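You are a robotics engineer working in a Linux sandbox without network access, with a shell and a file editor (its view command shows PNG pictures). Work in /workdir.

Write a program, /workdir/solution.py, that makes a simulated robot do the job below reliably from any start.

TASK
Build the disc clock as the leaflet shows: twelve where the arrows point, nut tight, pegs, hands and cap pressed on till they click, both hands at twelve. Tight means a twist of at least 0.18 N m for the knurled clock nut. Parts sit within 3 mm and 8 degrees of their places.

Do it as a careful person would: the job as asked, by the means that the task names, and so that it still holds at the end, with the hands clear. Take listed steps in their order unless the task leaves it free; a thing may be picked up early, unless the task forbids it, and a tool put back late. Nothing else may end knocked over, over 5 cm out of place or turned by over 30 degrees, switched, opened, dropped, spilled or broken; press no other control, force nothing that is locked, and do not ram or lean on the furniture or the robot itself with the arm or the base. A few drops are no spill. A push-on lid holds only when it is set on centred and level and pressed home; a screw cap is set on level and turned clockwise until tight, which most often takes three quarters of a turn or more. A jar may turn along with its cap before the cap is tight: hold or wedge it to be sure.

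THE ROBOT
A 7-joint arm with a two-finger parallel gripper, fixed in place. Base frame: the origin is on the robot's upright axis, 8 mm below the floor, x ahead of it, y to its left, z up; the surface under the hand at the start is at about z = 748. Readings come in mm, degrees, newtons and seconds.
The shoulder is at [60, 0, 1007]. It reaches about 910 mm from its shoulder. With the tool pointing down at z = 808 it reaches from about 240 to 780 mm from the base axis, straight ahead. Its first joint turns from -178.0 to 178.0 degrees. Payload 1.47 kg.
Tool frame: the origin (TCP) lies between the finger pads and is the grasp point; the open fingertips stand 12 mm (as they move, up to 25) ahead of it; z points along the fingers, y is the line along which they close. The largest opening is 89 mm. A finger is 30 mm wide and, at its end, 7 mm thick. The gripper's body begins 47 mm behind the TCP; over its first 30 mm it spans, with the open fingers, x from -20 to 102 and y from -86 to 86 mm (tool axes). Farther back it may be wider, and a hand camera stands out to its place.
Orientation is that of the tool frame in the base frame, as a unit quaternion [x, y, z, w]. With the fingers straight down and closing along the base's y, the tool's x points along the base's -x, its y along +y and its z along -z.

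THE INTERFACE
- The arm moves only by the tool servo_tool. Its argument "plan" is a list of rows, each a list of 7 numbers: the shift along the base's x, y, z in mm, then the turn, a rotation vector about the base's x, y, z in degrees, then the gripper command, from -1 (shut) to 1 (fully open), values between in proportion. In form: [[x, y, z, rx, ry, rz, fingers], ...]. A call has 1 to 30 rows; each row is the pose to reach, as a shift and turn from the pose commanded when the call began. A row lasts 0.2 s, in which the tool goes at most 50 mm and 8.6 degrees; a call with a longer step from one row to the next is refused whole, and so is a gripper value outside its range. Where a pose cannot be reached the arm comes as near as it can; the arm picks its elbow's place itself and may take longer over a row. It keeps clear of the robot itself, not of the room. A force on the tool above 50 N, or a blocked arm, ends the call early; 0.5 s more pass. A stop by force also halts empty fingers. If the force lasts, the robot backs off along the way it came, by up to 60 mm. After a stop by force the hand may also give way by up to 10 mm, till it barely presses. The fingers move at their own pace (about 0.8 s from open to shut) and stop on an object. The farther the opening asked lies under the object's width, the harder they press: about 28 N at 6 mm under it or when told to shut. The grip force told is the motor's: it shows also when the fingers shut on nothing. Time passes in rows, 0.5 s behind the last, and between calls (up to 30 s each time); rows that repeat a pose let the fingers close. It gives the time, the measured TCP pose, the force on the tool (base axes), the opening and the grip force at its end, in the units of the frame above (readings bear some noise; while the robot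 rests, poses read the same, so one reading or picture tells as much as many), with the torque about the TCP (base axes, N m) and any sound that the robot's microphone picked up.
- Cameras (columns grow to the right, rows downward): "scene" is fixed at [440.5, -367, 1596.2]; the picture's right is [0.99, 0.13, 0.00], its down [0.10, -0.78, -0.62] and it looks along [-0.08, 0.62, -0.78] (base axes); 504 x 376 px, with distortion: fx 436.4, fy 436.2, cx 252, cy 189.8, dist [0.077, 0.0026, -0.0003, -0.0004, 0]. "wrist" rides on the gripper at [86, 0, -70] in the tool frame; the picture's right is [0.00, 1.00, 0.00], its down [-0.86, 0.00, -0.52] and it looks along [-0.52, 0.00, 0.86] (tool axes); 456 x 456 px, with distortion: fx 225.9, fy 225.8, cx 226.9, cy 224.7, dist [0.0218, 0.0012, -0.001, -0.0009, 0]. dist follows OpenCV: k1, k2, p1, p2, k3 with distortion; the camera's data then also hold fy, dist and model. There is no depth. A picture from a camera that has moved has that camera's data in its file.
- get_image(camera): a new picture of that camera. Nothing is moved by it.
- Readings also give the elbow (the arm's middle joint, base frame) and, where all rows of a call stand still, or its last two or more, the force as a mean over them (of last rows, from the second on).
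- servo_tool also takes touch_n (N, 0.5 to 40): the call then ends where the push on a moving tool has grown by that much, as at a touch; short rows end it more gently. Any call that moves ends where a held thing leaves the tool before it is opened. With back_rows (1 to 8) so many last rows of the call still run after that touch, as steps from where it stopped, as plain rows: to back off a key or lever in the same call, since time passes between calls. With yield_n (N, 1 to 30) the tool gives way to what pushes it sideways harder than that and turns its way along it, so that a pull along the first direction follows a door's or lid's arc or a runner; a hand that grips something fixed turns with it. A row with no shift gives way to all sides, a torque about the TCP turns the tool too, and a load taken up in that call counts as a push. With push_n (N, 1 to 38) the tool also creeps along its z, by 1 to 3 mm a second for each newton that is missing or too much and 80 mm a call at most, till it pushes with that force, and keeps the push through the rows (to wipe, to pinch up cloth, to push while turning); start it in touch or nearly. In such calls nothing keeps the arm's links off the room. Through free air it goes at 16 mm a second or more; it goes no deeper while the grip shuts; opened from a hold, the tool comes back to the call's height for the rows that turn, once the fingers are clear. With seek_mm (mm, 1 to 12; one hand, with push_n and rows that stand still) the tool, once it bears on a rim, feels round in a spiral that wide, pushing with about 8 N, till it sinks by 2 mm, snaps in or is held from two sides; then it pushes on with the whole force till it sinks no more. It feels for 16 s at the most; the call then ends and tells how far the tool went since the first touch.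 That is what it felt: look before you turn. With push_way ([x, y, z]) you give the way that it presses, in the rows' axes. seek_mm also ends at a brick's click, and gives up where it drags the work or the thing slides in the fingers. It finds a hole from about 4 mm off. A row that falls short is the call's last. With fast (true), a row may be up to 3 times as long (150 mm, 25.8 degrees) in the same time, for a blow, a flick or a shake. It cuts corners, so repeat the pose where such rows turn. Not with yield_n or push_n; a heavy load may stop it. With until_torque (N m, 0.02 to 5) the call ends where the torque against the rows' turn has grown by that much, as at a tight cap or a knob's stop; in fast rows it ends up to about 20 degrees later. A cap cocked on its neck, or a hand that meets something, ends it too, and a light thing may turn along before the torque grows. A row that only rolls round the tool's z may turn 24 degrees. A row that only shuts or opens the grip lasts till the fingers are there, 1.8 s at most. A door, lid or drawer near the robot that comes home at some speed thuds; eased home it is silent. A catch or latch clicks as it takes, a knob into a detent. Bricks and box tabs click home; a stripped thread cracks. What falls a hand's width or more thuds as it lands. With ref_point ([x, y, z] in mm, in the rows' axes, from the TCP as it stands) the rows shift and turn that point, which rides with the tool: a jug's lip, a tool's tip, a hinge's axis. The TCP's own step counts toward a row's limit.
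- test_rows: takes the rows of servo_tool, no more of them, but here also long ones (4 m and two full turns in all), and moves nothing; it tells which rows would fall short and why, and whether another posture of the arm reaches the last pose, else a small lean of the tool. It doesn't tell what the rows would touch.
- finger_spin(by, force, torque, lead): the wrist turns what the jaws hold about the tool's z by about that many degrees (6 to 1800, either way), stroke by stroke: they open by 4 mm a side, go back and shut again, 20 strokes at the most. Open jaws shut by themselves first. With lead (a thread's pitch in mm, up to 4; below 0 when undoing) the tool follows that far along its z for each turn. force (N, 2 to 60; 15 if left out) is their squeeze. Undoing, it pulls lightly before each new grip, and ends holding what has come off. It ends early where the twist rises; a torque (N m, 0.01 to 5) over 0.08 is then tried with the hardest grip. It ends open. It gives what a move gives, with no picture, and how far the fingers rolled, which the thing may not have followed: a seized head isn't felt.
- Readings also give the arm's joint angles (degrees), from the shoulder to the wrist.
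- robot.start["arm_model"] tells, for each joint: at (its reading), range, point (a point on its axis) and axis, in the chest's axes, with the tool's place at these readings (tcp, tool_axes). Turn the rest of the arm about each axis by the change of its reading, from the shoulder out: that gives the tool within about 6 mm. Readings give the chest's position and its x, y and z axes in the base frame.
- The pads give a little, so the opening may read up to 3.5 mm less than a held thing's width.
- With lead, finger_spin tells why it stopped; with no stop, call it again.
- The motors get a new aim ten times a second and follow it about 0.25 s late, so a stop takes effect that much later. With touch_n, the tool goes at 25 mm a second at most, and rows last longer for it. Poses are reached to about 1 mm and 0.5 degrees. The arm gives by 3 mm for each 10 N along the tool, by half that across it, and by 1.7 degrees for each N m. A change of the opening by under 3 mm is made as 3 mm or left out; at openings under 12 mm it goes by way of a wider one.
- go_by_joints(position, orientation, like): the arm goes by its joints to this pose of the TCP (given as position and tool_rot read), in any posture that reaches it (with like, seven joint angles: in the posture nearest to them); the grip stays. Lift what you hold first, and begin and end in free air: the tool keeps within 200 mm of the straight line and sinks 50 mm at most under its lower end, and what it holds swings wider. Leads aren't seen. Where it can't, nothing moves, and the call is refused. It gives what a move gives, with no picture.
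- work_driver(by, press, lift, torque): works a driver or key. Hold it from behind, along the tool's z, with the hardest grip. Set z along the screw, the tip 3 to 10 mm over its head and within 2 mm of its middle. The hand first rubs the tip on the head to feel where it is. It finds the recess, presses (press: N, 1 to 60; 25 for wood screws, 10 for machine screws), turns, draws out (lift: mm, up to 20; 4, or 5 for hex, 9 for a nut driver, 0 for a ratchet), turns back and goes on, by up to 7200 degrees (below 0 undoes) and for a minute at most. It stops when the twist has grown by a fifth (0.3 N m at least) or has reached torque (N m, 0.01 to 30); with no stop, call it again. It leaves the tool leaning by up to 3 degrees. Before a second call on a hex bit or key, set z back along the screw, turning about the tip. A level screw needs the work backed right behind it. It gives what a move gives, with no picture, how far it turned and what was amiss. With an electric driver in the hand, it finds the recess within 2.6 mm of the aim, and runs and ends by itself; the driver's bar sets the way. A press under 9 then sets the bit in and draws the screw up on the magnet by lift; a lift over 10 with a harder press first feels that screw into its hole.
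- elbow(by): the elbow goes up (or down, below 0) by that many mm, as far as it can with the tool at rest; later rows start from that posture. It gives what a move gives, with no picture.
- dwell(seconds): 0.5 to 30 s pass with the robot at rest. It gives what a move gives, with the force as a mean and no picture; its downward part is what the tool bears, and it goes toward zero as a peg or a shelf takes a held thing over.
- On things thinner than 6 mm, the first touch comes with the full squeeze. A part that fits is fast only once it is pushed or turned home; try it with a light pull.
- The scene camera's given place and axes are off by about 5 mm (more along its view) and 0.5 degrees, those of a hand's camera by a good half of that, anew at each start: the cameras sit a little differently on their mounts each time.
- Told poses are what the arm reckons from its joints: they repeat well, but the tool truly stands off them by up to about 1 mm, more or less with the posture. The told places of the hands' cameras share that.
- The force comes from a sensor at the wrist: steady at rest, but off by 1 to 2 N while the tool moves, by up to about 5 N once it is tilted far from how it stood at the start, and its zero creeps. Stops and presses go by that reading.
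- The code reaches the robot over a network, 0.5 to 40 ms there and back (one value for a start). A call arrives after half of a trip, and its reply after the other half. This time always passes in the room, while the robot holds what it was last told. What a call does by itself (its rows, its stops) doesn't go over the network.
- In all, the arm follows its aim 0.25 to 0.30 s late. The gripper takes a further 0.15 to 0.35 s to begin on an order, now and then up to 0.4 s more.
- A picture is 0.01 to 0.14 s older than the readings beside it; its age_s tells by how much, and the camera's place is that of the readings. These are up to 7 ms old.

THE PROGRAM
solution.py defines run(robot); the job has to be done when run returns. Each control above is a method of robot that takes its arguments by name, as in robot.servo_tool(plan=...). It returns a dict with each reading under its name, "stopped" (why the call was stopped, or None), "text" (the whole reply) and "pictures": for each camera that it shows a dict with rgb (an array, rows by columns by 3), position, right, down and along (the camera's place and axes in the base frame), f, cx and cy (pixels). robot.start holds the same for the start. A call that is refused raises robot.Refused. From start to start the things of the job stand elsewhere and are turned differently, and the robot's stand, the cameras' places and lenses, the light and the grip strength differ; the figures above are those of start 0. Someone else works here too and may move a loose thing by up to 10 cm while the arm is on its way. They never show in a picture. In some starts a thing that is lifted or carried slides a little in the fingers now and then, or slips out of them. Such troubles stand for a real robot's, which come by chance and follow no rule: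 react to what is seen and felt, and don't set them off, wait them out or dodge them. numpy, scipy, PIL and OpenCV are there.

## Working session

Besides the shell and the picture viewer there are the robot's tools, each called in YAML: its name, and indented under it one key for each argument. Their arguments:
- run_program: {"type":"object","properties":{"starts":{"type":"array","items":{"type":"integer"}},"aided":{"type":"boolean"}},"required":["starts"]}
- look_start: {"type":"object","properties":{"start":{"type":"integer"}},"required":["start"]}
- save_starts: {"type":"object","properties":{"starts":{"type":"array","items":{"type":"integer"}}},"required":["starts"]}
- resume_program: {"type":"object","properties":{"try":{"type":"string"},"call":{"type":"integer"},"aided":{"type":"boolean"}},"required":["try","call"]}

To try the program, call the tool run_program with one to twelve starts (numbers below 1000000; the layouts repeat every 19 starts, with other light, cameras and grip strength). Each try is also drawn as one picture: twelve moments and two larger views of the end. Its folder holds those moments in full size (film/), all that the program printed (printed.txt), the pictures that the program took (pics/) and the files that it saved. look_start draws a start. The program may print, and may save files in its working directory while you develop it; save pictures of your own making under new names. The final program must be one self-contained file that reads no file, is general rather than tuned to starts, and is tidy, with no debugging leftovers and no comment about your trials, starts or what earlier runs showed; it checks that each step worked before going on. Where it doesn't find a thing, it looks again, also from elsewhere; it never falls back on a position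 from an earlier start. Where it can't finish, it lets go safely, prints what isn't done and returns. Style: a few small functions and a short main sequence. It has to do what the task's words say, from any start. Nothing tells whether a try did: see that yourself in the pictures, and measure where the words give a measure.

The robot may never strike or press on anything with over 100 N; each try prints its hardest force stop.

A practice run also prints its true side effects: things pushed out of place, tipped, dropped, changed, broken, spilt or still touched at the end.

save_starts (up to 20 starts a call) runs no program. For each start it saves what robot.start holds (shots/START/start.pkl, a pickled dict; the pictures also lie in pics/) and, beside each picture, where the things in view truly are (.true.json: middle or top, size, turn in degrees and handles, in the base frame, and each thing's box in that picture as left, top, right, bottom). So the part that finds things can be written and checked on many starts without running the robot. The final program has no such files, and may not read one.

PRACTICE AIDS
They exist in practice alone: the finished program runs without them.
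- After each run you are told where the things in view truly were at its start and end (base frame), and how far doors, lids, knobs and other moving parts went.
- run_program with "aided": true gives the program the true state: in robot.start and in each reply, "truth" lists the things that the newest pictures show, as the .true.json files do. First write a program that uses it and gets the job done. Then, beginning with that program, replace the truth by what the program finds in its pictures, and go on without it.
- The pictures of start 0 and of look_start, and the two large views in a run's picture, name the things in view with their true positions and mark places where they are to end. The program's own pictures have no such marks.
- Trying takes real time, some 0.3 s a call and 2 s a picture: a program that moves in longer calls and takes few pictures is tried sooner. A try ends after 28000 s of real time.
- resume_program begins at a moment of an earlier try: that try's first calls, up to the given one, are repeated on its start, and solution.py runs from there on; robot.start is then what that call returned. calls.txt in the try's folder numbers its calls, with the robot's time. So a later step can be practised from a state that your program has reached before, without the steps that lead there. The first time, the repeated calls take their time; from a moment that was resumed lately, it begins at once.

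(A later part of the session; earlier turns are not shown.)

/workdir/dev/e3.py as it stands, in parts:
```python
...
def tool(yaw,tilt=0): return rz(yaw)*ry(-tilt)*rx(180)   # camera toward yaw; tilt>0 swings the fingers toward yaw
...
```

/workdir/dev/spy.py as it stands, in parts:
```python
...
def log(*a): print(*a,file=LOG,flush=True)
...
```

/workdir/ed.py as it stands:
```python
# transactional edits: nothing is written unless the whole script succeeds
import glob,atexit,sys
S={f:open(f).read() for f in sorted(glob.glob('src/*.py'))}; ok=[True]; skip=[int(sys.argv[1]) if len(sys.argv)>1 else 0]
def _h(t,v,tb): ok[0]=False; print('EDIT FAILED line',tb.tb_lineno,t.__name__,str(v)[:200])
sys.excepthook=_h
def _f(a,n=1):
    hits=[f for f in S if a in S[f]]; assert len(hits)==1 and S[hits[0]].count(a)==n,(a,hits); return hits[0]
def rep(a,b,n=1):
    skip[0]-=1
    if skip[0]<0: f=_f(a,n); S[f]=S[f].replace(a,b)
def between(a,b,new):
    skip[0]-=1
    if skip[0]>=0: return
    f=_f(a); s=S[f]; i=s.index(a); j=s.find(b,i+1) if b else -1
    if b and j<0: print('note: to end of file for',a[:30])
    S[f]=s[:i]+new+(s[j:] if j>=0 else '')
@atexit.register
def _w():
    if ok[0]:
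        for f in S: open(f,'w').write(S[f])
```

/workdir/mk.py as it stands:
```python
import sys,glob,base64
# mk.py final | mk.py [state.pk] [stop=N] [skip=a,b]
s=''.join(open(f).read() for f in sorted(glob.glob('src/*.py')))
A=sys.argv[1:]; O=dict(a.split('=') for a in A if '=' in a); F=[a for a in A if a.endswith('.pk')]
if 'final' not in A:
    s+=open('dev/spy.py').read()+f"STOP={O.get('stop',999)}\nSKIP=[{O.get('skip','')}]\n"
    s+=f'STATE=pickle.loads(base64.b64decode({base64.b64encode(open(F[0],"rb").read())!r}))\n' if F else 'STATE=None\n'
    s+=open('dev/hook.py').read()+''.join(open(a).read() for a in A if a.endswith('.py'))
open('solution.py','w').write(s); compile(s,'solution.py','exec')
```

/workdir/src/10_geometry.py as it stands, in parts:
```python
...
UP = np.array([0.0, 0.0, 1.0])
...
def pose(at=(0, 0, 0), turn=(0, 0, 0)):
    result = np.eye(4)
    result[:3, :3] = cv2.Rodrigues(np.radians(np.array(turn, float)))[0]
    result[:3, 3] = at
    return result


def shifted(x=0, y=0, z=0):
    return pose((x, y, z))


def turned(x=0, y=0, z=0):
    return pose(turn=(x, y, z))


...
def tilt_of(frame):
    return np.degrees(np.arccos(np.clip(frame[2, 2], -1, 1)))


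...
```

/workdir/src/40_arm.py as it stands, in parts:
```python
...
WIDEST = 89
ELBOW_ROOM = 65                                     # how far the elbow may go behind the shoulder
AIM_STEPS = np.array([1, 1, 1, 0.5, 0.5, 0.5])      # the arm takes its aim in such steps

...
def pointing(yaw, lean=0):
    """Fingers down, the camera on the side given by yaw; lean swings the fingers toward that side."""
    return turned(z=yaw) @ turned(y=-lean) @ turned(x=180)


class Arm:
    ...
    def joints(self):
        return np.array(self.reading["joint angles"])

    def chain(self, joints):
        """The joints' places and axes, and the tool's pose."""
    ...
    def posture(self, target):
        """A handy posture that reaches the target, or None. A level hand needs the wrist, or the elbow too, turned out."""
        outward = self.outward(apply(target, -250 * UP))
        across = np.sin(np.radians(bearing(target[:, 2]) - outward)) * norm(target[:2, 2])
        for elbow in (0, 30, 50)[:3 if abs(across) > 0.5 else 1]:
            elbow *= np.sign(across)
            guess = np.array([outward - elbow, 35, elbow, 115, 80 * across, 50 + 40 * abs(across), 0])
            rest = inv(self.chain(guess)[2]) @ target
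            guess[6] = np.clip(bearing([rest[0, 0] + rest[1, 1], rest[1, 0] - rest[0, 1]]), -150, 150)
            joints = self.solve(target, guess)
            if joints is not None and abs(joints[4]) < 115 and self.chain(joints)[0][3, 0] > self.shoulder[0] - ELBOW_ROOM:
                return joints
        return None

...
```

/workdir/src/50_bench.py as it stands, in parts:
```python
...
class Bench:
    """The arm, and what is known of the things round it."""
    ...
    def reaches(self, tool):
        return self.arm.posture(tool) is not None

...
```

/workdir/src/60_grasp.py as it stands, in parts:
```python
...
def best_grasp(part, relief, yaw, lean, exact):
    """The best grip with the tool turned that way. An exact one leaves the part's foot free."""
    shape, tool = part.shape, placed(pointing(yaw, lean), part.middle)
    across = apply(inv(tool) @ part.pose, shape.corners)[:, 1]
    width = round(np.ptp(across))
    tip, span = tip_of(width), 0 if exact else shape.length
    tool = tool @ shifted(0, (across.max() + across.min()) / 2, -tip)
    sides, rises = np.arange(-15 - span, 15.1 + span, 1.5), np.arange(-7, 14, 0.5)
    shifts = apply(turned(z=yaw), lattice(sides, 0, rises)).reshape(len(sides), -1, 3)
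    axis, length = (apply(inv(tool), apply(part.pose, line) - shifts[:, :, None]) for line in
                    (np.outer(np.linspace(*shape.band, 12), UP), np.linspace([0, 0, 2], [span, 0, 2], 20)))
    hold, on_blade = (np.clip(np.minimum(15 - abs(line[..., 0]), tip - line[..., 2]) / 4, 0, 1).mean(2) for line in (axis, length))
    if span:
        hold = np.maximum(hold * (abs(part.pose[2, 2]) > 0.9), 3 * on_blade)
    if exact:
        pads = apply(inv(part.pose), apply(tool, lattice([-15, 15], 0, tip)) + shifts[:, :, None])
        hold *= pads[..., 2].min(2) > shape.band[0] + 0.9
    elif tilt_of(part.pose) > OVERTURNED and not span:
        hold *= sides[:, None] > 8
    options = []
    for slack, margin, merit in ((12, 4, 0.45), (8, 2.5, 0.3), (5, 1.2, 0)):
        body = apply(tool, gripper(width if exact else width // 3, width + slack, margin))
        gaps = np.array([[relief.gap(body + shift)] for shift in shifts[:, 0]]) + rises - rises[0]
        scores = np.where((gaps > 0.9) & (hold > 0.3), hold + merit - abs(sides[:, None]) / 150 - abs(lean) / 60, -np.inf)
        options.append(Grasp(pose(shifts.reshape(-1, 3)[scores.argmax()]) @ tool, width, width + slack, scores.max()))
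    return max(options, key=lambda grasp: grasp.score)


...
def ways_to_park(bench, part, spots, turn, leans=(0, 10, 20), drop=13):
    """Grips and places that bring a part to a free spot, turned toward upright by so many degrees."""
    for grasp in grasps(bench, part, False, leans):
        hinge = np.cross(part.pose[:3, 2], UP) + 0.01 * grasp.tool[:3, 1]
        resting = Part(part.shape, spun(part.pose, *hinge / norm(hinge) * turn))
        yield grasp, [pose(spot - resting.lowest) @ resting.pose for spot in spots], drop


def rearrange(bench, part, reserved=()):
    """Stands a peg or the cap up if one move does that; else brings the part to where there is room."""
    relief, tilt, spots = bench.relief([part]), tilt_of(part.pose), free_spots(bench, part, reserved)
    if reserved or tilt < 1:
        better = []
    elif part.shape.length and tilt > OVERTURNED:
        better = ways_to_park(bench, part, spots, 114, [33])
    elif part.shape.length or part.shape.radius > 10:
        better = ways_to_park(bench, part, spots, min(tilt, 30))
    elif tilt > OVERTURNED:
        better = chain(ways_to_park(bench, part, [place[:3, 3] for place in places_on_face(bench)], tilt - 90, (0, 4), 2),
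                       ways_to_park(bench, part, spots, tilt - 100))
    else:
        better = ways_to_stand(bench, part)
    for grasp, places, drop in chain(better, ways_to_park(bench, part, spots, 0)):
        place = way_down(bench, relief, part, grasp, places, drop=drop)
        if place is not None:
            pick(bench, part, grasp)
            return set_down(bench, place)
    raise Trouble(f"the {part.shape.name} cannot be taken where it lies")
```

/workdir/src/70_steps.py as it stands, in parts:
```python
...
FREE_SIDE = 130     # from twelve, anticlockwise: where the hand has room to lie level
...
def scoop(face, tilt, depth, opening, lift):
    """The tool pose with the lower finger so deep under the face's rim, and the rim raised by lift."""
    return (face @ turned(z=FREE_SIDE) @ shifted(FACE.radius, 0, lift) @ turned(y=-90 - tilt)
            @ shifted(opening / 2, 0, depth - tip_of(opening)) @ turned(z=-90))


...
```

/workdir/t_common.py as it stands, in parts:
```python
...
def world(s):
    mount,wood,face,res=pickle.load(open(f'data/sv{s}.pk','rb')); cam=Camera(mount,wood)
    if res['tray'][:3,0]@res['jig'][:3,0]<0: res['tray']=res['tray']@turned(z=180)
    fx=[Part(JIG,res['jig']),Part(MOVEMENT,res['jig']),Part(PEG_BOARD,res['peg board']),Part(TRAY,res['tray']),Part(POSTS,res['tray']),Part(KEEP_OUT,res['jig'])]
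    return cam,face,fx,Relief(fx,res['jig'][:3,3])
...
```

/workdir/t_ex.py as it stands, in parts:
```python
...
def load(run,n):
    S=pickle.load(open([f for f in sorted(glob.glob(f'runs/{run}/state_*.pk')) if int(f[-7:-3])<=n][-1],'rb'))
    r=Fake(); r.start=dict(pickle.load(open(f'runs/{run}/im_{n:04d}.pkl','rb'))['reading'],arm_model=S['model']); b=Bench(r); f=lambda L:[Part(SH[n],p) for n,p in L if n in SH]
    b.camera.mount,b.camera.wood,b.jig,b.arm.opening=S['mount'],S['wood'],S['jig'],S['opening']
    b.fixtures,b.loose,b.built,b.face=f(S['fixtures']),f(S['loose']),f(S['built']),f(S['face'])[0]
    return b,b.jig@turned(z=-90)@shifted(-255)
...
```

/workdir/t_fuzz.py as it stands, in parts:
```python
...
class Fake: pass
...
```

```bash
cd /workdir && pkill -f t_fuzz; cat > e4.py <<'E'
from ed import *
rep('abs(joints[4]) < 115 and self.chain(joints)[0][3, 0] > self.shoulder[0] - ELBOW_ROOM:','abs(joints[0]) < 106 and abs(joints[4]) < 115:')
rep('''ELBOW_ROOM = 65                                     # how far the elbow may go behind the shoulder
''','')
rep('> shape.band[0] + 0.9','> max(shape.band[0] + 0.9, 2.2 * norm(part.pose[:2, 2]))')
rep('hinge = np.cross(part.pose[:3, 2], UP) + 0.01 * grasp.tool[:3, 1]','hinge = np.cross(part.pose[:3, 2], UP) if 1 < tilt_of(part.pose) < 160 else grasp.tool[:3, 1]')
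rep('spots, 114, [33])','spots, 112, [28], 25)')
E
python e4.py; (timeout 500 python t_fuzz.py `seq 1 9` > /tmp/fa 2>&1 &) ; timeout 500 python t_fuzz.py `seq 10 19` > /tmp/fb 2>&1; cat /tmp/fa /tmp/fb | grep -c ^ok;  cat /tmp/fa /tmp/fb | grep -v ^ok | sed 's/the .* cannot be //;s/  */ /g' | cut -c1-150; grep -h 'hand.*t180' /tmp/f[ab] | grep ^ok | head -5
```

```text
273
FAIL 1/11 step15 minute hand [536 96 10] t0 y172 taken where it lies 1s
FAIL 1/14 step14 hour hand [495 110 10] t180 y-140 sc1.78 ->[655 20 4]t180 sc1.90 ->[655 -90 4]t180 sc1.91 ->[655 20 4]t180 sc1.91 ->[655 -90 4]t180 s
FAIL 2/0 step14 hour hand [524 46 10] t180 y38 sc0.68 ->[655 21 4]t180 sc1.91 ->[655 -49 4]t180 sc1.91 ->[655 31 4]t180 sc1.91 ->[655 -49 4]t180 sc1.9
FAIL 2/4 step14 hour hand [556 99 10] t0 y81 taken where it lies 0s
FAIL 2/14 step14 hour hand [475 92 10] t0 y-32 taken where it lies 0s
FAIL 2/15 step15 minute hand [574 45 10] t0 y148 taken where it lies 1s
FAIL 3/4 step0 centre disc [484 119 9] t0 y0 taken where it lies 2s
FAIL 4/7 step14 hour hand [290 12 50] t0 y123 taken where it lies 0s
FAIL 4/11 step14 hour hand [409 19 5] t180 y-134 taken where it lies 1s
FAIL 5/6 step0 centre disc [376 108 3] t0 y0 taken where it lies 2s
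FAIL 7/1 step14 hour hand [291 -11 50] t180 y-136 taken where it lies 0s
FAIL 7/9 step14 hour hand [510 52 10] t180 y94 taken where it lies 0s
FAIL 7/10 step14 hour hand [610 72 4] t180 y86 taken where it lies 0s
FAIL 7/15 step15 minute hand [378 9 4] t0 y121 taken where it lies 1s
FAIL 8/1 step14 hour hand [373 83 4] t0 y88 taken where it lies 0s
FAIL 8/9 step15 minute hand [331 22 50] t0 y146 taken where it lies 1s
FAIL 9/5 step14 hour hand [295 16 50] t0 y133 taken where it lies 0s
FAIL 9/11 step15 minute hand [289 11 50] t180 y111 taken where it lies 1s
FAIL 13/1 step16 cap [308 -56 53] t90 y-103 taken where it lies 1s
FAIL 13/2 step0 centre disc [376 110 3] t0 y0 taken where it lies 2s
FAIL 13/5 step14 hour hand [384 39 4] t180 y-85 taken where it lies 0s
FAIL 15/2 step14 hour hand [520 47 10] t0 y124 taken where it lies 0s
FAIL 16/11 step0 centre disc [376 108 3] t0 y0 taken where it lies 2s
FAIL 17/4 step14 hour hand [538 86 10] t0 y65 taken where it lies 0s
FAIL 17/10 step15 minute hand [598 14 4] t180 y46 sc1.22 ->[655 -80 4]t180 sc1.43 ->[655 0 4]t180 sc1.43 ->[655 -80 4]t180 sc1.43 ->[655 0 4]t180 sc1.
FAIL 18/1 step15 minute hand [365 -14 5] t0 y104 taken where it lies 1s
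FAIL 18/2 step3 red peg [573 12 12] t90 y84 taken where it lies 1s
FAIL 18/4 step14 hour hand [523 -15 16] t180 y172 sc1.88 ->[655 -90 5]t180 sc1.90 ->[655 -10 5]t180 sc1.91 ->[655 -90 5]t180 sc1.91 ->[655 -10 5]t180 
FAIL 18/6 step0 centre disc [355 127 5] t0 y0 taken where it lies 2s
FAIL 18/14 step0 centre disc [371 109 5] t0 y0 taken where it lies 2s
FAIL 19/3 step14 hour hand [373 32 4] t0 y-69 taken where it lies 0s
ok 3/2 step14 hour hand [509 108  10] t180 y133 sc0.01 ->[ 114 -106    4]t0 sc0.97 0s
ok 4/14 step15 minute hand [609  22   5] t180 y55 sc1.26 ->[655 -50   5]t180 sc1.43 ->[655  30   5]t180 sc-0.28 ->[657 -47   5]t0 sc0.99 2s
ok 6/14 step15 minute hand [585 103  10] t180 y-88 sc0.91 ->[655 -40   4]t180 sc-0.28 ->[ 657 -108    4]t0 sc0.99 1s
ok 7/8 step15 minute hand [648  41   4] t180 y-149 sc1.42 ->[656 -99   4]t180 sc-0.27 ->[ 119 -108    4]t0 sc0.97 1s
ok 10/2 step15 minute hand [505  72   9] t180 y92 sc1.19 ->[655 -79   4]t180 sc-0.27 ->[ 116 -106    4]t0 sc0.97 1s
```

```bash
cd /workdir && python mk.py && cat > /tmp/a.py <<'E'
exec(open('t_fuzz.py').read())
r=Fake(); r.start=pickle.load(open(f'shots/1/start.pkl','rb')); b=Bench(r); arm=b.arm
print([b.reaches(pose(arm.shoulder, (0, 0, yaw)) @ shifted(360, 0, 125)@ pointing(0, 25)) for yaw in (-61,-25,15,55,79)])
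for s in range(1,20):
    r.start=pickle.load(open(f'shots/{s}/start.pkl','rb')); b=Bench(r); cam,face,fx,rel=world(s)
    j=b.arm.posture(pose(45*(face@turned(z=FREE_SIDE))[:3,0])@scoop(face,31,23,34,-1.5)); print(s,None if j is None else j.round()[[0,2,4]],end='; ')
E
python /tmp/a.py
```

```text
[True, True, True, True, True]
1 [ 76.   0. -49.]; 2 [ 77.   0. -46.]; 3 [100.   0. -65.]; 4 [ 78.   0. -44.]; 5 [106.   0. -59.]; 6 None; 7 None; 8 None; 9 [105.   0. -55.]; 10 [ 72.   0. -52.]; 11 [ 71.   0. -52.]; 12 [ 69.   0. -45.]; 13 [ 94.   0. -58.]; 14 None; 15 [ 68.   0. -54.]; 16 [ 94.   0. -65.]; 17 [ 66.   0. -52.]; 18 None; 19 None; 
```

```bash
cd /workdir && cat > e4.py <<'E'
from ed import *
rep('''            elbow *= np.sign(across)
''','''            elbow = elbow * np.sign(across) + 1.4 * (outward - np.clip(outward, -95, 95))
''')
rep('abs(joints[0]) < 106','abs(joints[0]) < 109')
E
python e4.py; python /tmp/a.py; python mk.py
```

```text
[True, True, True, True, True]
1 [ 76.   0. -49.]; 2 [ 77.   0. -46.]; 3 [ 90.  11. -71.]; 4 [ 78.   0. -44.]; 5 [ 91.  18. -69.]; 6 [ 93.  35. -71.]; 7 [ 93.  20. -66.]; 8 [ 93.  23. -66.]; 9 [ 92.  17. -63.]; 10 [ 72.   0. -52.]; 11 [ 71.   0. -52.]; 12 [ 69.   0. -45.]; 13 [ 93.   2. -59.]; 14 [ 91.  18. -61.]; 15 [ 68.   0. -54.]; 16 [ 91.   4. -67.]; 17 [ 66.   0. -52.]; 18 [ 94.  31. -69.]; 19 [ 93.  22. -63.]; 
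```

run_program:
  starts: [38,40,44,48]
  aided: true

```text
start 38: the program ran to its end; ended at 1101 s after 613 calls; force stops 0; side effects: none; picture: runs/030_start38/film.png
truly, at the start (base frame, mm): clock face middle [201.0, 506.0, 777.0], turned -47.0 degrees; brown centre disc middle [584.0, 269.0, 762.0], turned -47.0 degrees; small brown peg middle [289.0, 213.0, 752.0], turned -179.0 degrees; small brown peg middle [408.0, 55.0, 752.0], turned -122.0 degrees; small brown peg middle [469.0, 38.0, 760.0], turned -47.0 degrees; small brown peg middle [662.0, -16.0, 752.0], turned -26.0 degrees; small brown peg middle [378.0, 131.0, 752.0], turned 135.0 degrees; small brown peg middle [471.0, 109.0, 760.0], turned -47.0 degrees; small brown peg middle [506.0, 72.0, 760.0], turned -47.0 degrees; small brown peg middle [659.0, 44.0, 752.0], turned 107.0 degrees; large red peg middle [474.0, 179.0, 760.0], turned -47.0 degrees; large red peg middle [549.0, 160.0, 755.0], turned -48.0 degrees; large red peg middle [542.0, 107.0, 760.0], turned -47.0 degrees; large red peg middle [603.0, 45.0, 754.0], turned -176.0 degrees; knurled clock nut middle [538.0, 226.0, 763.0], turned -47.0 degrees; short blue hour hand middle [619.0, 177.0, 762.0], turned -47.0 degrees
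truly, at the end (base frame, mm): clock face middle [375.0, 321.0, 783.0], turned -48.0 degrees; brown centre disc middle [375.0, 321.0, 793.0], turned 120.0 degrees; small brown peg middle [195.0, 355.0, 752.0], turned -20.0 degrees; small brown peg middle [408.0, 55.0, 752.0], turned -122.0 degrees; small brown peg middle [469.0, 38.0, 760.0], turned -47.0 degrees; small brown peg middle [662.0, -16.0, 752.0], turned -26.0 degrees; small brown peg middle [443.0, 330.0, 800.0], turned 50.0 degrees; small brown peg middle [471.0, 109.0, 760.0], turned -47.0 degrees; small brown peg middle [506.0, 72.0, 760.0], turned -47.0 degrees; small brown peg middle [659.0, 44.0, 752.0], turned 107.0 degrees; large red peg middle [430.0, 259.0, 793.0], turned -45.0 degrees; large red peg middle [437.0, 376.0, 793.0], turned -8.0 degrees; large red peg middle [313.0, 265.0, 793.0], turned -26.0 degrees; large red peg middle [319.0, 382.0, 793.0], turned -76.0 degrees; knurled clock nut middle [375.0, 321.0, 800.0], turned -47.0 degrees; short blue hour hand middle [619.0, 177.0, 762.0], turned -47.0 degrees
Stopped, as the brown peg is not where it was. Not mounted: brown peg, brown peg, brown peg, brown peg, brown peg, brown peg, brown peg, brown peg, hour hand, minute hand, cap.

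start 40: the program ran to its end; ended at 695 s after 460 calls; force stops 0; side effects: none; picture: runs/030_start40/film.png
truly, at the start (base frame, mm): clock face middle [407.0, 263.0, 763.0], turned -88.0 degrees; brown centre disc middle [542.0, -167.0, 748.0], turned -88.0 degrees; small brown peg middle [329.0, -127.0, 738.0], turned 136.0 degrees; small brown peg middle [302.0, -217.0, 746.0], turned -88.0 degrees; small brown peg middle [239.0, -244.0, 738.0], turned 131.0 degrees; small brown peg middle [254.0, -319.0, 738.0], turned -153.0 degrees; small brown peg middle [350.0, -165.0, 746.0], turned -88.0 degrees; small brown peg middle [352.0, -215.0, 746.0], turned -88.0 degrees; small brown peg middle [354.0, -265.0, 746.0], turned -88.0 degrees; small brown peg middle [356.0, -315.0, 746.0], turned -88.0 degrees; large red peg middle [289.0, -24.0, 740.0], turned 40.0 degrees; large red peg middle [402.0, -213.0, 746.0], turned -88.0 degrees; large red peg middle [451.0, -278.0, 740.0], turned 53.0 degrees; large red peg middle [406.0, -313.0, 746.0], turned -88.0 degrees; knurled clock nut middle [476.0, -179.0, 748.0], turned -89.0 degrees; short blue hour hand middle [508.0, -259.0, 748.0], turned -88.0 degrees
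truly, at the end (base frame, mm): clock face middle [416.0, 9.0, 769.0], turned -88.0 degrees; brown centre disc middle [416.0, 9.0, 779.0], turned 82.0 degrees; small brown peg middle [329.0, -127.0, 738.0], turned 136.0 degrees; small brown peg middle [302.0, -217.0, 746.0], turned -88.0 degrees; small brown peg middle [239.0, -244.0, 738.0], turned 131.0 degrees; small brown peg middle [254.0, -319.0, 738.0], turned -153.0 degrees; small brown peg middle [350.0, -165.0, 746.0], turned -88.0 degrees; small brown peg middle [352.0, -215.0, 746.0], turned -88.0 degrees; small brown peg middle [354.0, -265.0, 746.0], turned -88.0 degrees; small brown peg middle [356.0, -315.0, 746.0], turned -88.0 degrees; large red peg middle [289.0, -24.0, 740.0], turned 40.0 degrees; large red peg middle [402.0, -213.0, 746.0], turned -88.0 degrees; large red peg middle [451.0, -278.0, 740.0], turned 53.0 degrees; large red peg middle [406.0, -313.0, 746.0], turned -88.0 degrees; knurled clock nut middle [453.0, -379.0, 735.0], turned 4.0 degrees; short blue hour hand middle [508.0, -259.0, 748.0], turned -88.0 degrees
Stopped, as the nut is not where it was. Not mounted: nut, red peg, red peg, red peg, red peg, brown peg, brown peg, brown peg, brown peg, brown peg, brown peg, brown peg, brown peg, hour hand, minute hand, cap.

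start 44: the program ran to its end; ended at 1076 s after 599 calls; force stops 0; side effects: none; picture: runs/030_start44/film.png
truly, at the start (base frame, mm): clock face middle [121.0, 515.0, 772.0], turned -39.0 degrees; brown centre disc middle [533.0, 334.0, 757.0], turned -39.0 degrees; small brown peg middle [327.0, 183.0, 747.0], turned -85.0 degrees; small brown peg middle [393.0, 88.0, 747.0], turned -94.0 degrees; small brown peg middle [430.0, 56.0, 747.0], turned -159.0 degrees; small brown peg middle [506.0, 26.0, 747.0], turned -42.0 degrees; small brown peg middle [251.0, 232.0, 747.0], turned 101.0 degrees; small brown peg middle [444.0, 159.0, 755.0], turned -39.0 degrees; small brown peg middle [483.0, 128.0, 755.0], turned -39.0 degrees; small brown peg middle [573.0, 96.0, 747.0], turned -173.0 degrees; large red peg middle [422.0, 294.0, 749.0], turned 110.0 degrees; large red peg middle [475.0, 198.0, 755.0], turned -39.0 degrees; large red peg middle [528.0, 209.0, 749.0], turned -32.0 degrees; large red peg middle [633.0, 120.0, 749.0], turned -3.0 degrees; knurled clock nut middle [494.0, 285.0, 758.0], turned -39.0 degrees; short blue hour hand middle [587.0, 238.0, 752.0], turned -42.0 degrees
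truly, at the end (base frame, mm): clock face middle [319.0, 355.0, 778.0], turned -40.0 degrees; brown centre disc middle [319.0, 356.0, 788.0], turned 133.0 degrees; small brown peg middle [397.0, 383.0, 788.0], turned -73.0 degrees; small brown peg middle [265.0, 292.0, 807.0], turned -67.0 degrees; small brown peg middle [430.0, 56.0, 747.0], turned -159.0 degrees; small brown peg middle [506.0, 26.0, 747.0], turned -42.0 degrees; small brown peg middle [132.0, 366.0, 747.0], turned -10.0 degrees; small brown peg middle [444.0, 159.0, 755.0], turned -39.0 degrees; small brown peg middle [483.0, 128.0, 755.0], turned -39.0 degrees; small brown peg middle [573.0, 96.0, 747.0], turned -173.0 degrees; large red peg middle [265.0, 292.0, 788.0], turned 137.0 degrees; large red peg middle [372.0, 419.0, 788.0], turned 25.0 degrees; large red peg middle [382.0, 302.0, 788.0], turned -33.0 degrees; large red peg middle [255.0, 409.0, 788.0], turned 45.0 degrees; knurled clock nut middle [319.0, 355.0, 795.0], turned -92.0 degrees; short blue hour hand middle [587.0, 238.0, 752.0], turned -42.0 degrees
Stopped, as the brown peg has moved. Not mounted: brown peg, brown peg, brown peg, brown peg, brown peg, brown peg, brown peg, hour hand, minute hand, cap.

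start 48: the program ran to its end; ended at 865 s after 451 calls; force stops 1, the hardest at 112 N; side effects: none; picture: runs/030_start48/film.png
truly, at the start (base frame, mm): clock face middle [438.0, 202.0, 765.0], turned -85.0 degrees; brown centre disc middle [588.0, -228.0, 750.0], turned -90.0 degrees; small brown peg middle [330.0, -89.0, 740.0], turned 150.0 degrees; small brown peg middle [294.0, -143.0, 740.0], turned -152.0 degrees; small brown peg middle [290.0, -281.0, 740.0], turned 10.0 degrees; small brown peg middle [330.0, -458.0, 740.0], turned -44.0 degrees; small brown peg middle [398.0, -228.0, 747.0], turned -85.0 degrees; small brown peg middle [402.0, -278.0, 747.0], turned -85.0 degrees; small brown peg middle [406.0, -328.0, 747.0], turned -85.0 degrees; small brown peg middle [569.0, -430.0, 740.0], turned -23.0 degrees; large red peg middle [447.0, -224.0, 747.0], turned -85.0 degrees; large red peg middle [490.0, -264.0, 742.0], turned -40.0 degrees; large red peg middle [456.0, -323.0, 747.0], turned -85.0 degrees; large red peg middle [494.0, -366.0, 742.0], turned -109.0 degrees; knurled clock nut middle [527.0, -227.0, 751.0], turned -85.0 degrees; short blue hour hand middle [584.0, -328.0, 742.0], turned -87.0 degrees
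truly, at the end (base frame, mm): clock face middle [486.0, -35.0, 779.0], turned -105.0 degrees; brown centre disc middle [486.0, -35.0, 789.0], turned 33.0 degrees; small brown peg middle [655.0, -97.0, 741.0], turned -84.0 degrees; small brown peg middle [294.0, -143.0, 740.0], turned -152.0 degrees; small brown peg middle [290.0, -281.0, 740.0], turned 10.0 degrees; small brown peg middle [330.0, -458.0, 740.0], turned -44.0 degrees; small brown peg middle [398.0, -228.0, 747.0], turned -85.0 degrees; small brown peg middle [402.0, -278.0, 747.0], turned -85.0 degrees; small brown peg middle [406.0, -328.0, 747.0], turned -85.0 degrees; small brown peg middle [569.0, -430.0, 740.0], turned -23.0 degrees; large red peg middle [567.0, -56.0, 789.0], turned -114.0 degrees; large red peg middle [465.0, -115.0, 789.0], turned -179.0 degrees; large red peg middle [508.0, 45.0, 789.0], turned -118.0 degrees; knurled clock nut middle [486.0, -35.0, 796.0], turned -92.0 degrees; short blue hour hand middle [584.0, -328.0, 742.0], turned -87.0 degrees; long green minute hand middle [574.0, -361.0, 750.0], turned -85.0 degrees
Stopped, as there is no free way. Not mounted: brown peg, brown peg, brown peg, brown peg, brown peg, brown peg, brown peg, brown peg, hour hand, minute hand, cap.
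```

```bash
cd /workdir && cat > T <<'E'
#!/bin/bash
# T run : troubles per step
for d in $(ls -d runs/$1*); do echo -n "## ${d#runs/}: "; grep -E '^===|TROUBLE|^END|Error' $d/log.txt | sed "s/=== mount \[('\(...\)[^,]*, \([0-9]*\))\] call \([0-9]*\).*/\1\2@\3/; s/=== \([a-z_]*\).*/\1/; s/!!! TROUBLE the /!/; s/ call \([0-9]*\)$/#\1/" | tr '\n' ' '; echo; done
E
chmod +x T; ./T 030; grep -n 'force.* above\|stopped.*N' runs/030_start48/log.txt | grep -v changed | cut -c1-330
```

```text
## 030_start38: survey mount_face cen0@73 nut0@121 red12@186 red3@267 red6@325 !red peg did not stay in line with its seat#359 red9@421 bro1@467 !arm refused a move: it found no way there; nothing moved#485 !arm refused a move: row 10 steps farther than a row can; nothing moved#487 !brown peg has moved#539 !brown peg has moved#547 !brown peg has moved#555 !brown peg has moved#563 !brown peg has moved#571 !brown peg did not stay in line with its seat#603 !brown peg is not where it was#611 END call 613 cpu 43 real 1456 
## 030_start40: survey mount_face cen0@71 nut0@118 !nut is not where it was#151 !nut is not where it was#183 !nut is not where it was#228 !nut is not where it was#272 !nut is not where it was#319 !nut is not where it was#364 !nut is not where it was#411 !nut is not where it was#458 END call 460 cpu 144 real 674 
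## 030_start44: survey mount_face cen0@88 nut0@136 red12@201 red3@224 !red peg does not go on#266 red6@324 red9@358 bro1@393 !arm refused a move: it found no way there; nothing moved#410 bro2@472 !arm refused a move: it found no way there; nothing moved#490 !arm refused a move: row 6 steps farther than a row can; nothing moved#492 !arm refused a move: it found no way there; nothing moved#533 !brown peg has moved#549 !brown peg has moved#557 !brown peg has moved#565 !brown peg has moved#573 !brown peg has moved#581 !brown peg has moved#589 !brown peg has moved#597 END call 599 cpu 41 real 1441 
## 030_start48: survey mount_face cen0@70 nut0@116 red12@181 red3@214 !red peg did not stay in line with its seat#252 red6@306 red9@343 bro1@378 !brown peg did not click#449 !!! TROUBLE there is no free way#449 !!! TROUBLE there is no free way#449 !!! TROUBLE there is no free way#449 !!! TROUBLE there is no free way#449 !!! TROUBLE there is no free way#449 !!! TROUBLE there is no free way#449 !!! TROUBLE there is no free way#449 END call 451 cpu 27 real 1270 
556:#448 servo {'plan': 7, 'push_n': 38, 'push_way': [0, 0, -1], 'yield_n': 1} t858 [298.8  93.9  74. ] F [ 0.7 -1.1  1.7] w 0.0 q [-1  0  3] <red p [263.9 110.   49.1] in[  4.5 -38.2  24.9] tilt 8/1> stops so far: 1, the hardest at 112 N | stopped in row 7: the force on the tool passed its limit at 112 N (the readings are from 
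```

```bash
cd /workdir && ./D 030_start48 420 449 230
```

```text
#420 {7, push_n: 1, yield_n: 1} t815 [296.3 72.3 76.2] F [0.9 0.1 2.6] w 13.9 q [-1 0 3] <brown [296.9 72.2 54.1] in[ 0.1 0.6 22.1] tilt 2/0> 
 push (10, -0.8) [296.3 72.2 44.4] <true[ 0.5 -0.1 0.7] t2>
#421 {2} t816 [296. 72. 79.6] F [ 0.9 -0.4 -0.2] w 13.9 q [-1 0 3] <brown [295.9 72.2 58.1] in[ 0.3 -0.3 21.5] tilt 2/0> 
#422 {2} t817 [296.4 74.5 80.1] F [ 0.5 -0.6 -0.2] w 13.9 q [-1 0 3] <brown [296. 74.2 58.1] in[-0.3 -0.4 22. ] tilt 2/0> 
#423 {5, touch_n: 3} t819 [296.4 73.9 77.2] F [ 0.6 -0.9 1. ] w 13.9 q [-1 0 3] <brown [296. 74.2 55.1] in[ 0.2 -0.5 22.1] tilt 2/0> TOUCH5
#424 {7, push_n: 10, yield_n: 1} t821 [296.1 74. 76.2] F [ 0.5 -2.1 9.8] w 13.9 q [-1 0 3] <brown [296. 74.2 55.1] in[ 0. -0.2 21.1] tilt 0/0> 
#425 {7, push_n: 1, yield_n: 1} t823 [296.6 72.8 76.3] F [1.3 0.2 1.8] w 13.9 q [-1 0 3] <brown [296.9 72.2 56.1] in[-0.6 0.4 20.2] tilt 4/0> 
 push (10, -0.1) [296.8 72.9 44.5] <true[ 0.1 -0.7 2.6] t4>
#426 {2} t824 [296.5 73.1 79.9] F [ 0.4 -0.6 -0.4] w 13.9 q [-1 0 3] <brown [295.9 72.2 60.1] in[-1. -0.5 19.8] tilt 4/0> 
#427 {2} t825 [295.5 72.2 80. ] F [ 0.5 -0.7 -0.3] w 13.9 q [-1 0 3] <brown [295.8 71.2 60.1] in[-0.8 0.5 19.9] tilt 4/0> 
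#428 {5, touch_n: 3} t826 [296.8 72.9 76.8] F [ 0.9 -0.1 0.3] w 13.9 q [-1 0 3] <brown [296.9 72.2 56.1] in[-0.7 0.2 20.7] tilt 4/0> TOUCH5
#429 {7, push_n: 10, yield_n: 1} t828 [296.7 72.9 73.9] F [ 1. -1.4 9.8] w 13.9 q [-1 0 3] <brown [296.9 72.2 53.1] in[-0.7 0.2 20.8] tilt 4/0> 
#430 {7, push_n: 1, yield_n: 1} t830 [296.9 72.6 75.1] F [1.2 0.4 1.4] w 13.9 q [-1 0 3] <brown [296.9 72.2 55.1] in[-0.3 -0. 20. ] tilt 4/0> 
 push (10, -1.2) [297.1 72.4 43.3] <true[-0.2 -0.3 2.8] t4>
#431 {2} t831 [296.9 72.6 75.6] F [ 1. -0.1 1. ] w 13.9 q [-1 0 3] <brown [296.9 72.2 55.1] in[-0.3 -0. 20.5] tilt 4/0> 
#432 {7, yield_n: 1} t833 [296.8 72.6 75.7] F [ 0.8 -0.5 0.8] w 13.9 q [-1 0 3] <brown [296.9 72.2 55.1] in[-0.3 0.1 20.6] tilt 4/0> 
#433 {2} t834 [296.8 72.6 76.7] F [ 0.8 -0.6 0.1] w 13.9 q [-1 0 3] <brown [296.9 72.2 56.1] in[-0.3 0.1 20.6] tilt 4/0> 
#434 {3} t836 [296.9 72.6 76.7] F [ 0.6 -0.7 -0.1] w 21.4 q [-1 0 3] <brown [296.9 72.2 57.1] in[-0.3 -0. 19.6] tilt 5/0> 
let go brown peg [296.9 72.5 56.4] t0 y79 m1.00 <true[-0.1 -0.3 3.2] t5>
#435 {2} t837 [296.9 72.2 102. ] F [ 0.8 -0.5 -0.3] w 21.4 q [-1 0 3] <brown [296.9 72.2 57.1] in[ 0.1 -0.3 44.9] tilt 5/0> 
#436 {3} t839 [297.1 72.4 101.7] F [ 0.7 -0.7 -0.5] w 88.8 q [-1 0 3] <brown [296.9 72.2 57.1] in[-0.2 -0.4 44.6] tilt 5/0> 
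#437 go_by {like: [-10.5, 12.4, 0.0, 124.2, -0.0, 43.4, 3.0]} t840 [296.8 72.8 108.6] F [ 0.3 -0.6 -0.5] w 88.8 q [-1 1 2] <brown [296.9 72.2 57.1] in[-0.5 0.5 51.5] tilt 5/0> 
#438 image
 fit inspect_peg brown peg [0. 0. 0.2] [-3. -4. -0.] m0.65
#439 {3} t843 [296.9 72.8 108.5] F [ 0.5 -0.5 -0.5] w 0.0 q [-1 1 2] <brown [296.9 72.2 57.1] in[-0.5 0.4 51.4] tilt 5/0> 
#440 go_by {like: [-10.5, 11.1, 0.0, 123.9, -0.0, 45.0, 3.0]} t844 [295.6 71.3 117.9] F [ 0.7 -0.9 -0.6] w 0.0 q [-1 1 2] <brown [296.9 72.2 57.1] in[ 1.2 1.2 60.8] tilt 5/0> 
#441 {4} t845 [295.9 71.2 93.2] F [ 1.1 -0.6 -0.4] w 0.0 q [-1 1 2] <brown [296.9 72.2 57.1] in[ 1.2 0.9 36.1] tilt 5/0> 
#442 {5, touch_n: 2} t846 [296.3 71.3 89.9] F [ 1. -0.8 0.4] w 0.0 q [-1 1 2] <brown [296.9 72.2 56.1] in[ 1. 0.5 33.8] tilt 5/0> TOUCH4
#443 {7, push_n: 3} t848 [297.2 72.5 88.6] F [ 0.3 -1. 3.6] w 0.0 q [-1 1 2] <brown [296.9 73.2 54.1] in[ 0.5 -0.3 34.5] tilt 9/0> 
#444 {7, push_n: 12, yield_n: 1} t850 [297.6 75. 87.9] F [ 0.2 -1.3 12.1] w 0.0 q [-1 1 2] <brown [298. 74.1 53.1] in[-1. 0.8 34.8] tilt 17/0> 
#445 {7, push_n: 17, yield_n: 1} t852 [297.9 75.8 87.7] F [-0.2 -1.7 17.7] w 0.0 q [-1 0 3] <brown [298. 74.1 53.1] in[-1.9 0.7 34.6] tilt 20/0> 
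#446 {7, push_n: 23, yield_n: 1} t854 [300.3 80.3 87.3] F [ 2.7 3.9 21.8] w 0.0 q [-1 0 2] <brown [298.2 76.1 53.1] in[-5.5 -0.7 34.1] tilt 38/1> 
#447 {7, push_n: 30, yield_n: 1} t856 [299.7 85.2 86.6] F [-0.3 0.7 30.2] w 0.0 q [-1 0 2] <brown [298.4 78.1 53.1] in[-7.4 1. 33.4] tilt 51/0> 
#448 {7, push_n: 38, yield_n: 1} t858 [298.8 93.9 74. ] F [ 0.7 -1.1 1.7] w 0.0 q [-1 0 3] <red p [263.9 110. 49.1] in[ 4.5 -38.2 24.9] tilt 8/1> stops so far: 1, the hardest at 112 N | stopped in row 7: the force on the tool pass
#449 {7, push_n: 1, yield_n: 1} t860 [298.2 93.6 74.9] F [ 0.4 -0.9 1.8] w 0.0 q [-1 0 3] <red p [263.8 109. 51.1] in[ 3.8 -37.4 23.9] tilt 6/1> stops so far: 1, the hardest at 112 N
```

```bash
cd /workdir && cat > P <<'E'
#!/bin/bash
# compact per-call details
./D $1 $2 $3 300 | sed 's/ t[0-9]* \[/ [/; s/ q \[[^]]*\]//; s/{like[^}]*}//; s/<[a-z ]*\[/<[/; s/ in\[[^]]*\]//; s/, yield_n: 1/y/; s/push_n: /p/; s/touch_n: /t/; s/\[ /[/g; s/\. / /g;s/ \]/]/g; s/tilt /t/' | cut -c1-150
E
chmod +x P; ./P 030_start48 398 419; echo; ./P 030_start48 226 252
```

```text
#398 {3} [270.7 -89.4 79.8] F [0.8 0.5 -0.8] w 22.4 <[253.7 -82.8 67.1] t0/90> 
let go brown peg [252.4 -82.7 69] t0 y158 m1.00 <[1.3 -0.1 0.6] t0>
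#399 {5} [269.8 -89.4 159.2] F [0.7 1 -1.3] w 22.4 
#400 {3} [269.9 -89.5 159.4] F [0.8 0.9 -1.2] w 88.4 
#401 go_by  [230.9 -81.1 244.9] F [0.5 -0.8 -0.4] w 88.4 
#402 {9} [231.5 -81.2 124.4] F [0.9 -0.6 -0.4] w 88.4 <[253.7 -82.8 67.1] t0/0> 
#403 image
#404 go_by  [258.2 -61.8 124.4] F [0.1 -0.7 -0.4] w 88.4 <[253.7 -82.8 67.1] t0/0> 
#405 image
#406 go_by  [271.9 -91.4 124.7] F [0.7 -0.7 -0.1] w 88.4 <[253.7 -82.8 67.1] t0/0> 
#407 image
examined brown peg [253.4 -83.5 69] t0 y77 m0.52 <[0.3 0.8 0.6] t0> im 407
#408 go_by  [253.6 -83.6 121.5] F [0.3 -0.9 -0.3] w 88.4 <[253.7 -82.8 67.1] t0/0> 
#409 image
 fit pick brown peg [-1.1 -1.6 -0] m0.45
#410 {3} [253.4 -83.6 121.5] F [0.4 -0.7 -0.3] w 26.1 <[253.7 -82.8 67.1] t0/0> 
#411 {10, t5} [253.2 -83.2 89.4] F [0.9 -0.8 -0.1] w 26.1 <[253.7 -82.8 67.1] t0/0> 
#412 {3} [253.2 -83.4 89.3] F [0.7 -0.9 -0] w 13.9 <[253.7 -82.8 67.1] t0/0> 
picked sc1.16 o12 lean0 w13.9 at [0 0 20.3] <[0.5 0.7 0.6] t0>
#413 {2} [253.5 -83.6 114.3] F [0.7 -0.6 -0.2] w 13.9 <[253.7 -83.8 92.1] t0/0> 
#414 go_by  [297.5 71.7 122.5] F [0.6 -0.9 -0.8] w 13.9 <[297.9 72.1 100.1] t0/0> 
#415 {4} [297.9 72.1 97.7] F [0.6 -0.8 -0] w 13.9 <[297.9 72.1 76.1] t0/0> 
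#416 image
 fit find_hole hole [-1.8 1.1 -0] m0.84
 fit insert brown peg [-0.3 -1 -0] m0.35
#417 {4} [296.1 73 81.5] F [0.7 -0.9 -0] w 13.9 <[295.9 73.2 59.1] t0/1> 
#418 {6, t3} [296.3 72.7 77.3] F [0.7 -1.2 0.9] w 13.9 <[295.9 73.2 55.1] t2/0> TOUCH6
#419 {7, p10y} [296 72.9 75.4] F [1.2 -1.5 9.9] w 13.9 <[295.9 73.2 53.1] t2/0> 

#226 {9, t5} [469.7 21.3 32.6] F [0.3 -0 0.5] w 31.7 <[468.6 13.6 10.1] t0/0> 
#227 {3} [469.7 21.3 32.6] F [0.2 0.1 0.7] w 20.1 <[468.6 13.6 10.1] t0/0> 
picked sc1.09 o12 lean0 w20.1 at [-8 0 20.5] <[-0.5 0.2 0.5] t0>
#228 {2} [469.7 20.7 57.4] F [0.5 0.1 -0.4] w 20.1 <[468.5 12.6 35.1] t0/0> 
#229 go_by  [339.9 8.4 97.9] F [0.6 -0.1 0.3] w 20.1 <[337 0.5 75.1] t0/0> 
#230 image
 fit find_hole hole [0.1 -0 -0] m0.92
 fit insert red peg [-0 -0.1 -0] m0.48
#231 {4} [340.4 8.8 82.1] F [0.3 0.5 0.3] w 20.1 <[338.1 1.5 59.1] t0/0> 
#232 {7, t3} [340.5 8.6 78] F [0.3 -0.6 1.4] w 20.1 <[338.1 1.5 55.1] t1/0> TOUCH6
#233 {7, p10y} [340.7 8.8 75.6] F [0.9 -0.2 8.4] w 20.1 <[338.1 1.5 53.1] t2/0> 
#234 {7, p1y} [340.5 7.2 76.9] F [0.2 -0.2 1.9] w 20.1 <[337.9 -0.5 55.1] t1/0> 
 push (10, -1.3) [338 -0.4 44.9] <[-0 -0.1 1.2] t1>
#235 {2} [340.3 7.2 79.8] F [0.2 -0.2 0.2] w 20.1 <[337.9 -0.5 58.1] t1/0> 
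#236 {2} [340.5 9.2 79.8] F [0.2 -0.1 -0] w 20.1 <[338.1 1.5 57.1] t1/0> 
#237 {5, t3} [340.6 9.5 77.6] F [-0 -0.4 1.7] w 20.1 <[338.2 2.5 55.1] t1/0> TOUCH5
#238 {7, p10y} [340.8 9.6 77.2] F [-0.1 -1.4 11.2] w 20.1 <[338.2 2.5 55.1] t1/0> 
#239 {7, p1y} [340.3 7.7 77.7] F [1.1 0 0.9] w 20.1 <[337.9 -0.5 56.1] t4/0> 
 push (10, -0.5) [337.9 0.1 45.7] <[0.1 -0.6 1.4] t4>
#240 {2} [340.4 7.6 80.8] F [0.5 -0.2 0.1] w 20.1 <[337.9 -0.5 59.1] t4/0> 
#241 {2} [340.5 7.6 80.6] F [0.4 -0.2 0.1] w 20.1 <[337.9 -0.5 59.1] t4/0> 
#242 {6, t3} [340.5 8.6 76.8] F [0.1 -0.5 1.9] w 20.1 <[338 0.5 55.1] t5/0> TOUCH6
#243 {7, p10y} [340.8 8.7 74.9] F [0.3 -0.5 9.1] w 20.1 <[338 0.5 53.1] t5/0> 
#244 {7, p1y} [340.5 7.8 76.3] F [0.8 -0.1 1.6] w 20.1 <[337.9 -0.5 55.1] t5/1> 
 push (10, -1.4) [338 -0.1 44.4] <[-0.1 -0.5 1.8] t5>
#245 {2} [340.5 7.7 76.8] F [0.7 -0.2 1] w 20.1 <[337.9 -0.5 55.1] t5/1> 
#246 {7y} [340.5 7.8 76.8] F [0.5 -0.2 1.3] w 20.1 <[337.9 -0.5 55.1] t5/1> 
#247 {2} [340.6 7.4 78.1] F [0.7 -0.4 0.7] w 20.1 <[337.9 -0.5 56.1] t5/1> 
#248 {3} [340.6 7.4 78.1] F [0.8 -0.4 0.4] w 28.7 <[339.3 15.4 56.1] t90/1> 
let go red peg [338.1 -0.4 57.7] t1 y60 m1.00 <[1.2 15.8 1] t90>
#249 {2} [340.3 7.6 102.7] F [0.4 -0.1 0.1] w 28.7 <[341.2 14.2 56.1] t90/1> 
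#250 {3} [340.2 7.6 102.5] F [0.5 -0 0.3] w 88.4 <[341.2 14.2 56.1] t90/1> 
#251 go_by  [337.9 -0.6 109.2] F [0.6 -0.3 -0.1] w 88.4 <[341.2 14.2 56.1] t90/0> 
#252 image
```

```bash
cd /workdir && ./P 030_start38 352 358 | cut -c1-110; echo; ./P 030_start44 240 252| cut -c1-110; for s in 38 44; do ./L 030_start$s 150 | grep -B3 -m2 'has moved' | tail -4; done;  ./L 030_start40 150 | sed -n '/nut/,$p' | grep -v best_fit | head -16
```

```text
#352 {2} [252 -82.3 75.4] F [0.2 0.6 -0.8] w 19.6 <[252.2 -82.7 52.8] t4/0> 
#353 {7y} [252 -82.3 75.4] F [0.5 -0.1 -0.8] w 19.6 <[252.2 -82.7 52.8] t4/0> 
#354 {2} [252 -82.2 77] F [0.2 -0.9 1.4] w 19.6 <[252.2 -82.7 53.8] t4/0> 
#355 {3} [252 -82.2 76.5] F [0.1 -0.1 -0.1] w 28.8 <[254.8 -77 53.8] t41/0> 
let go red peg [252.1 -82.7 57] t0 y79 m1.00 <[2.7 5.8 -0.6] t41>
#356 {2} [252.2 -82.6 101.4] F [0.2 -0.2 -0.3] w 28.8 <[254.8 -77 53.8] t42/0> 
#357 {3} [252.2 -82.4 101.4] F [0.1 -0.2 -0] w 88.4 <[254.8 -77 53.8] t42/0> 
#358 go_by  [252.3 -83.1 108.4] F [0 -0.3 -0.3] w 88.4 <[254.8 -77 53.8] t42/0> 

#240 go_by  [338.8 3.3 98.2] F [0.5 0.2 -0.2] w 19.6 <[338 -1.3 74.2] t0/0> 
#241 image
 fit find_hole hole [-0.8 -0.6 -0] m0.91
 fit insert red peg [-0 -0.1 -0] m0.41
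#242 {4} [338.3 2.4 81.8] F [0.3 -0 -0.2] w 19.6 <[338 -1.3 58.2] t0/0> 
#243 {6, t3} [338.5 2.9 79.6] F [0.6 0.1 0.1] w 19.6 <[338 -1.3 56.2] t0/0> TOUCH4
#244 {7, p10y} [338.9 3 76.8] F [0.2 -0.5 9.4] w 19.6 <[338 -1.3 53.2] t0/0> 
#245 {7, p1y} [338.5 1.4 77.8] F [0.3 0.4 1.5] w 19.6 <[337.8 -2.7 54.2] t0/0> 
 push (10, -1.0) [337.7 -2.9 45.4] <[0.1 0.2 -0.2] t0>
#246 {2} [338.6 1.2 80.8] F [0.1 0.3 -0.4] w 19.6 <[337.8 -2.7 57.2] t0/0> 
#247 {2} [338.8 3.3 81] F [0.3 0.4 -0.5] w 19.6 <[338.7 -0.7 57.2] t0/0> 
#248 {6, t3} [339.7 3.4 78.5] F [0 -0.2 1.1] w 19.6 <[338.7 -0.7 55.2] t0/0> TOUCH5
#249 {7, p10y} [339.9 3.6 78.1] F [-0 -1.6 10.8] w 19.6 <[339.5 -0.1 54.2] t0/0> 
#250 {7, p1y} [338.9 1.6 78.7] F [0.2 0.1 0.5] w 19.6 <[337.8 -2.7 55.2] t2/0> 
 push (10, -0.6) [338.1 -2.6 46.3] <[-0.3 -0.1 -0.1] t2>
#251 {2} [339 1.5 82.9] F [0.4 0.1 -0.3] w 19.6 <[337.8 -2.7 59.2] t2/0> 
#252 {2} [337.8 1.7 82.6] F [0.4 0.1 -0.3] w 19.6 <[337.2 -2 59.2] t2/0> 
!!! TROUBLE the brown peg has moved call 539
examined brown peg [251.  -82.9  69. ] t0 y68 m0.51 <true[-0.3  0.1  0.4] t1> im 545
 fit pick brown peg [-0.1 -3.6  0. ]  m0.47
!!! TROUBLE the brown peg has moved call 547
!!! TROUBLE the brown peg has moved call 549
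examined brown peg [251.8 -83.4  69.1] t0 y81 m0.57 <true[0.6 0.3 0.7] t0> im 555
 fit pick brown peg [ 0.5 -2.9  0. ] [-0.   0.  -0.5] m0.47
!!! TROUBLE the brown peg has moved call 557
=== mount [('nut', 0)] call 118 cpu 11 real 179
on spindle None
examined nut [444.8  51.7  16.5] t40 y-23 m0.70 <true[-0.4 -0.6  0.2] t38> im 132
 fit pick nut [-0.7  0.3  0. ] [ 0.  -0.  -1.9] m0.50
picked sc0.76 o12 lean0 w25.2 at [-0.3  0.  23.8] <true[-0.1 -0.1  0.2] t38>
let go nut [644.2  20.9   8.9] t10 y77 m1.00 <true[-0.8 -1.1 -5.1] t0>
!!! TROUBLE the nut is not where it was call 151
scan 15 brown peg [ 577.4 -174.9    8.2] t90 y29 m0.63; brown peg [ 501.5 -189.3    9.3] t64 y-20 m0.76; brown peg [385.1 -92.    7.5] t90 y131 m0.73;
on spindle None
scan 16 
!!! TROUBLE the nut is not where it was call 183
scan 16 
on spindle None
!!! TROUBLE the nut is not where it was call 228
scan 16 
on spindle None
```

```bash
cd /workdir && grep -h -B1 'REFUSED it' runs/030*/log.txt | cut -c1-150; python t_ex.py 030_start40 644,21 147 149 151
```

```text
#484 servo {'plan': 7} t892 [ 285.1 -143.   146.2] F [-0.   0.1  0.5] w 14.0 q [ -1   0 118] <brown [ 273.7 -135.8  126.8] in[-13.4  -0.5  19.4] tilt 
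#485 go_by_joints {'like': [-23.6, 31.4, 30.0, 130.2, 53.6, 90.3, -153.4]} REFUSED it found no way there; nothing moved
--
#409 servo {'plan': 3} t769 [ 375.9 -118.3   76.2] F [ 0.1 -0.2 -0.4] w 14.0 q [ 4  1 12] <brown [ 369.  -129.1   57.2] in[-12.8  -0.6  19. ] tilt 90/
#410 go_by_joints {'like': [-16.0, 26.2, 30.0, 131.9, 54.1, 94.0, -152.5]} REFUSED it found no way there; nothing moved
--
#489 servo {'plan': 3} t893 [ 289.7 -147.3   76. ] F [ 0.3 -0.3 -0.2] w 14.0 q [ -1  -1 128] <brown [ 279.  -138.6   57.2] in[-13.7   0.2  18.8] tilt 
#490 go_by_joints {'like': [-16.0, 19.8, 30.0, 131.9, 56.2, 99.5, -149.1]} REFUSED it found no way there; nothing moved
--
#532 servo {'plan': 5} t969 [677.8 -76.4 106.6] F [ 0.1 -0.2 -0.5] w 14.0 q [ 0  0 -6] <brown [669.5 -86.2  88.2] in[-12.9   0.4  18.4] tilt 90/0> 
#533 go_by_joints {'like': [-17.9, 16.1, 30.0, 136.8, 60.3, 98.0, -150.8]} REFUSED it found no way there; nothing moved
```

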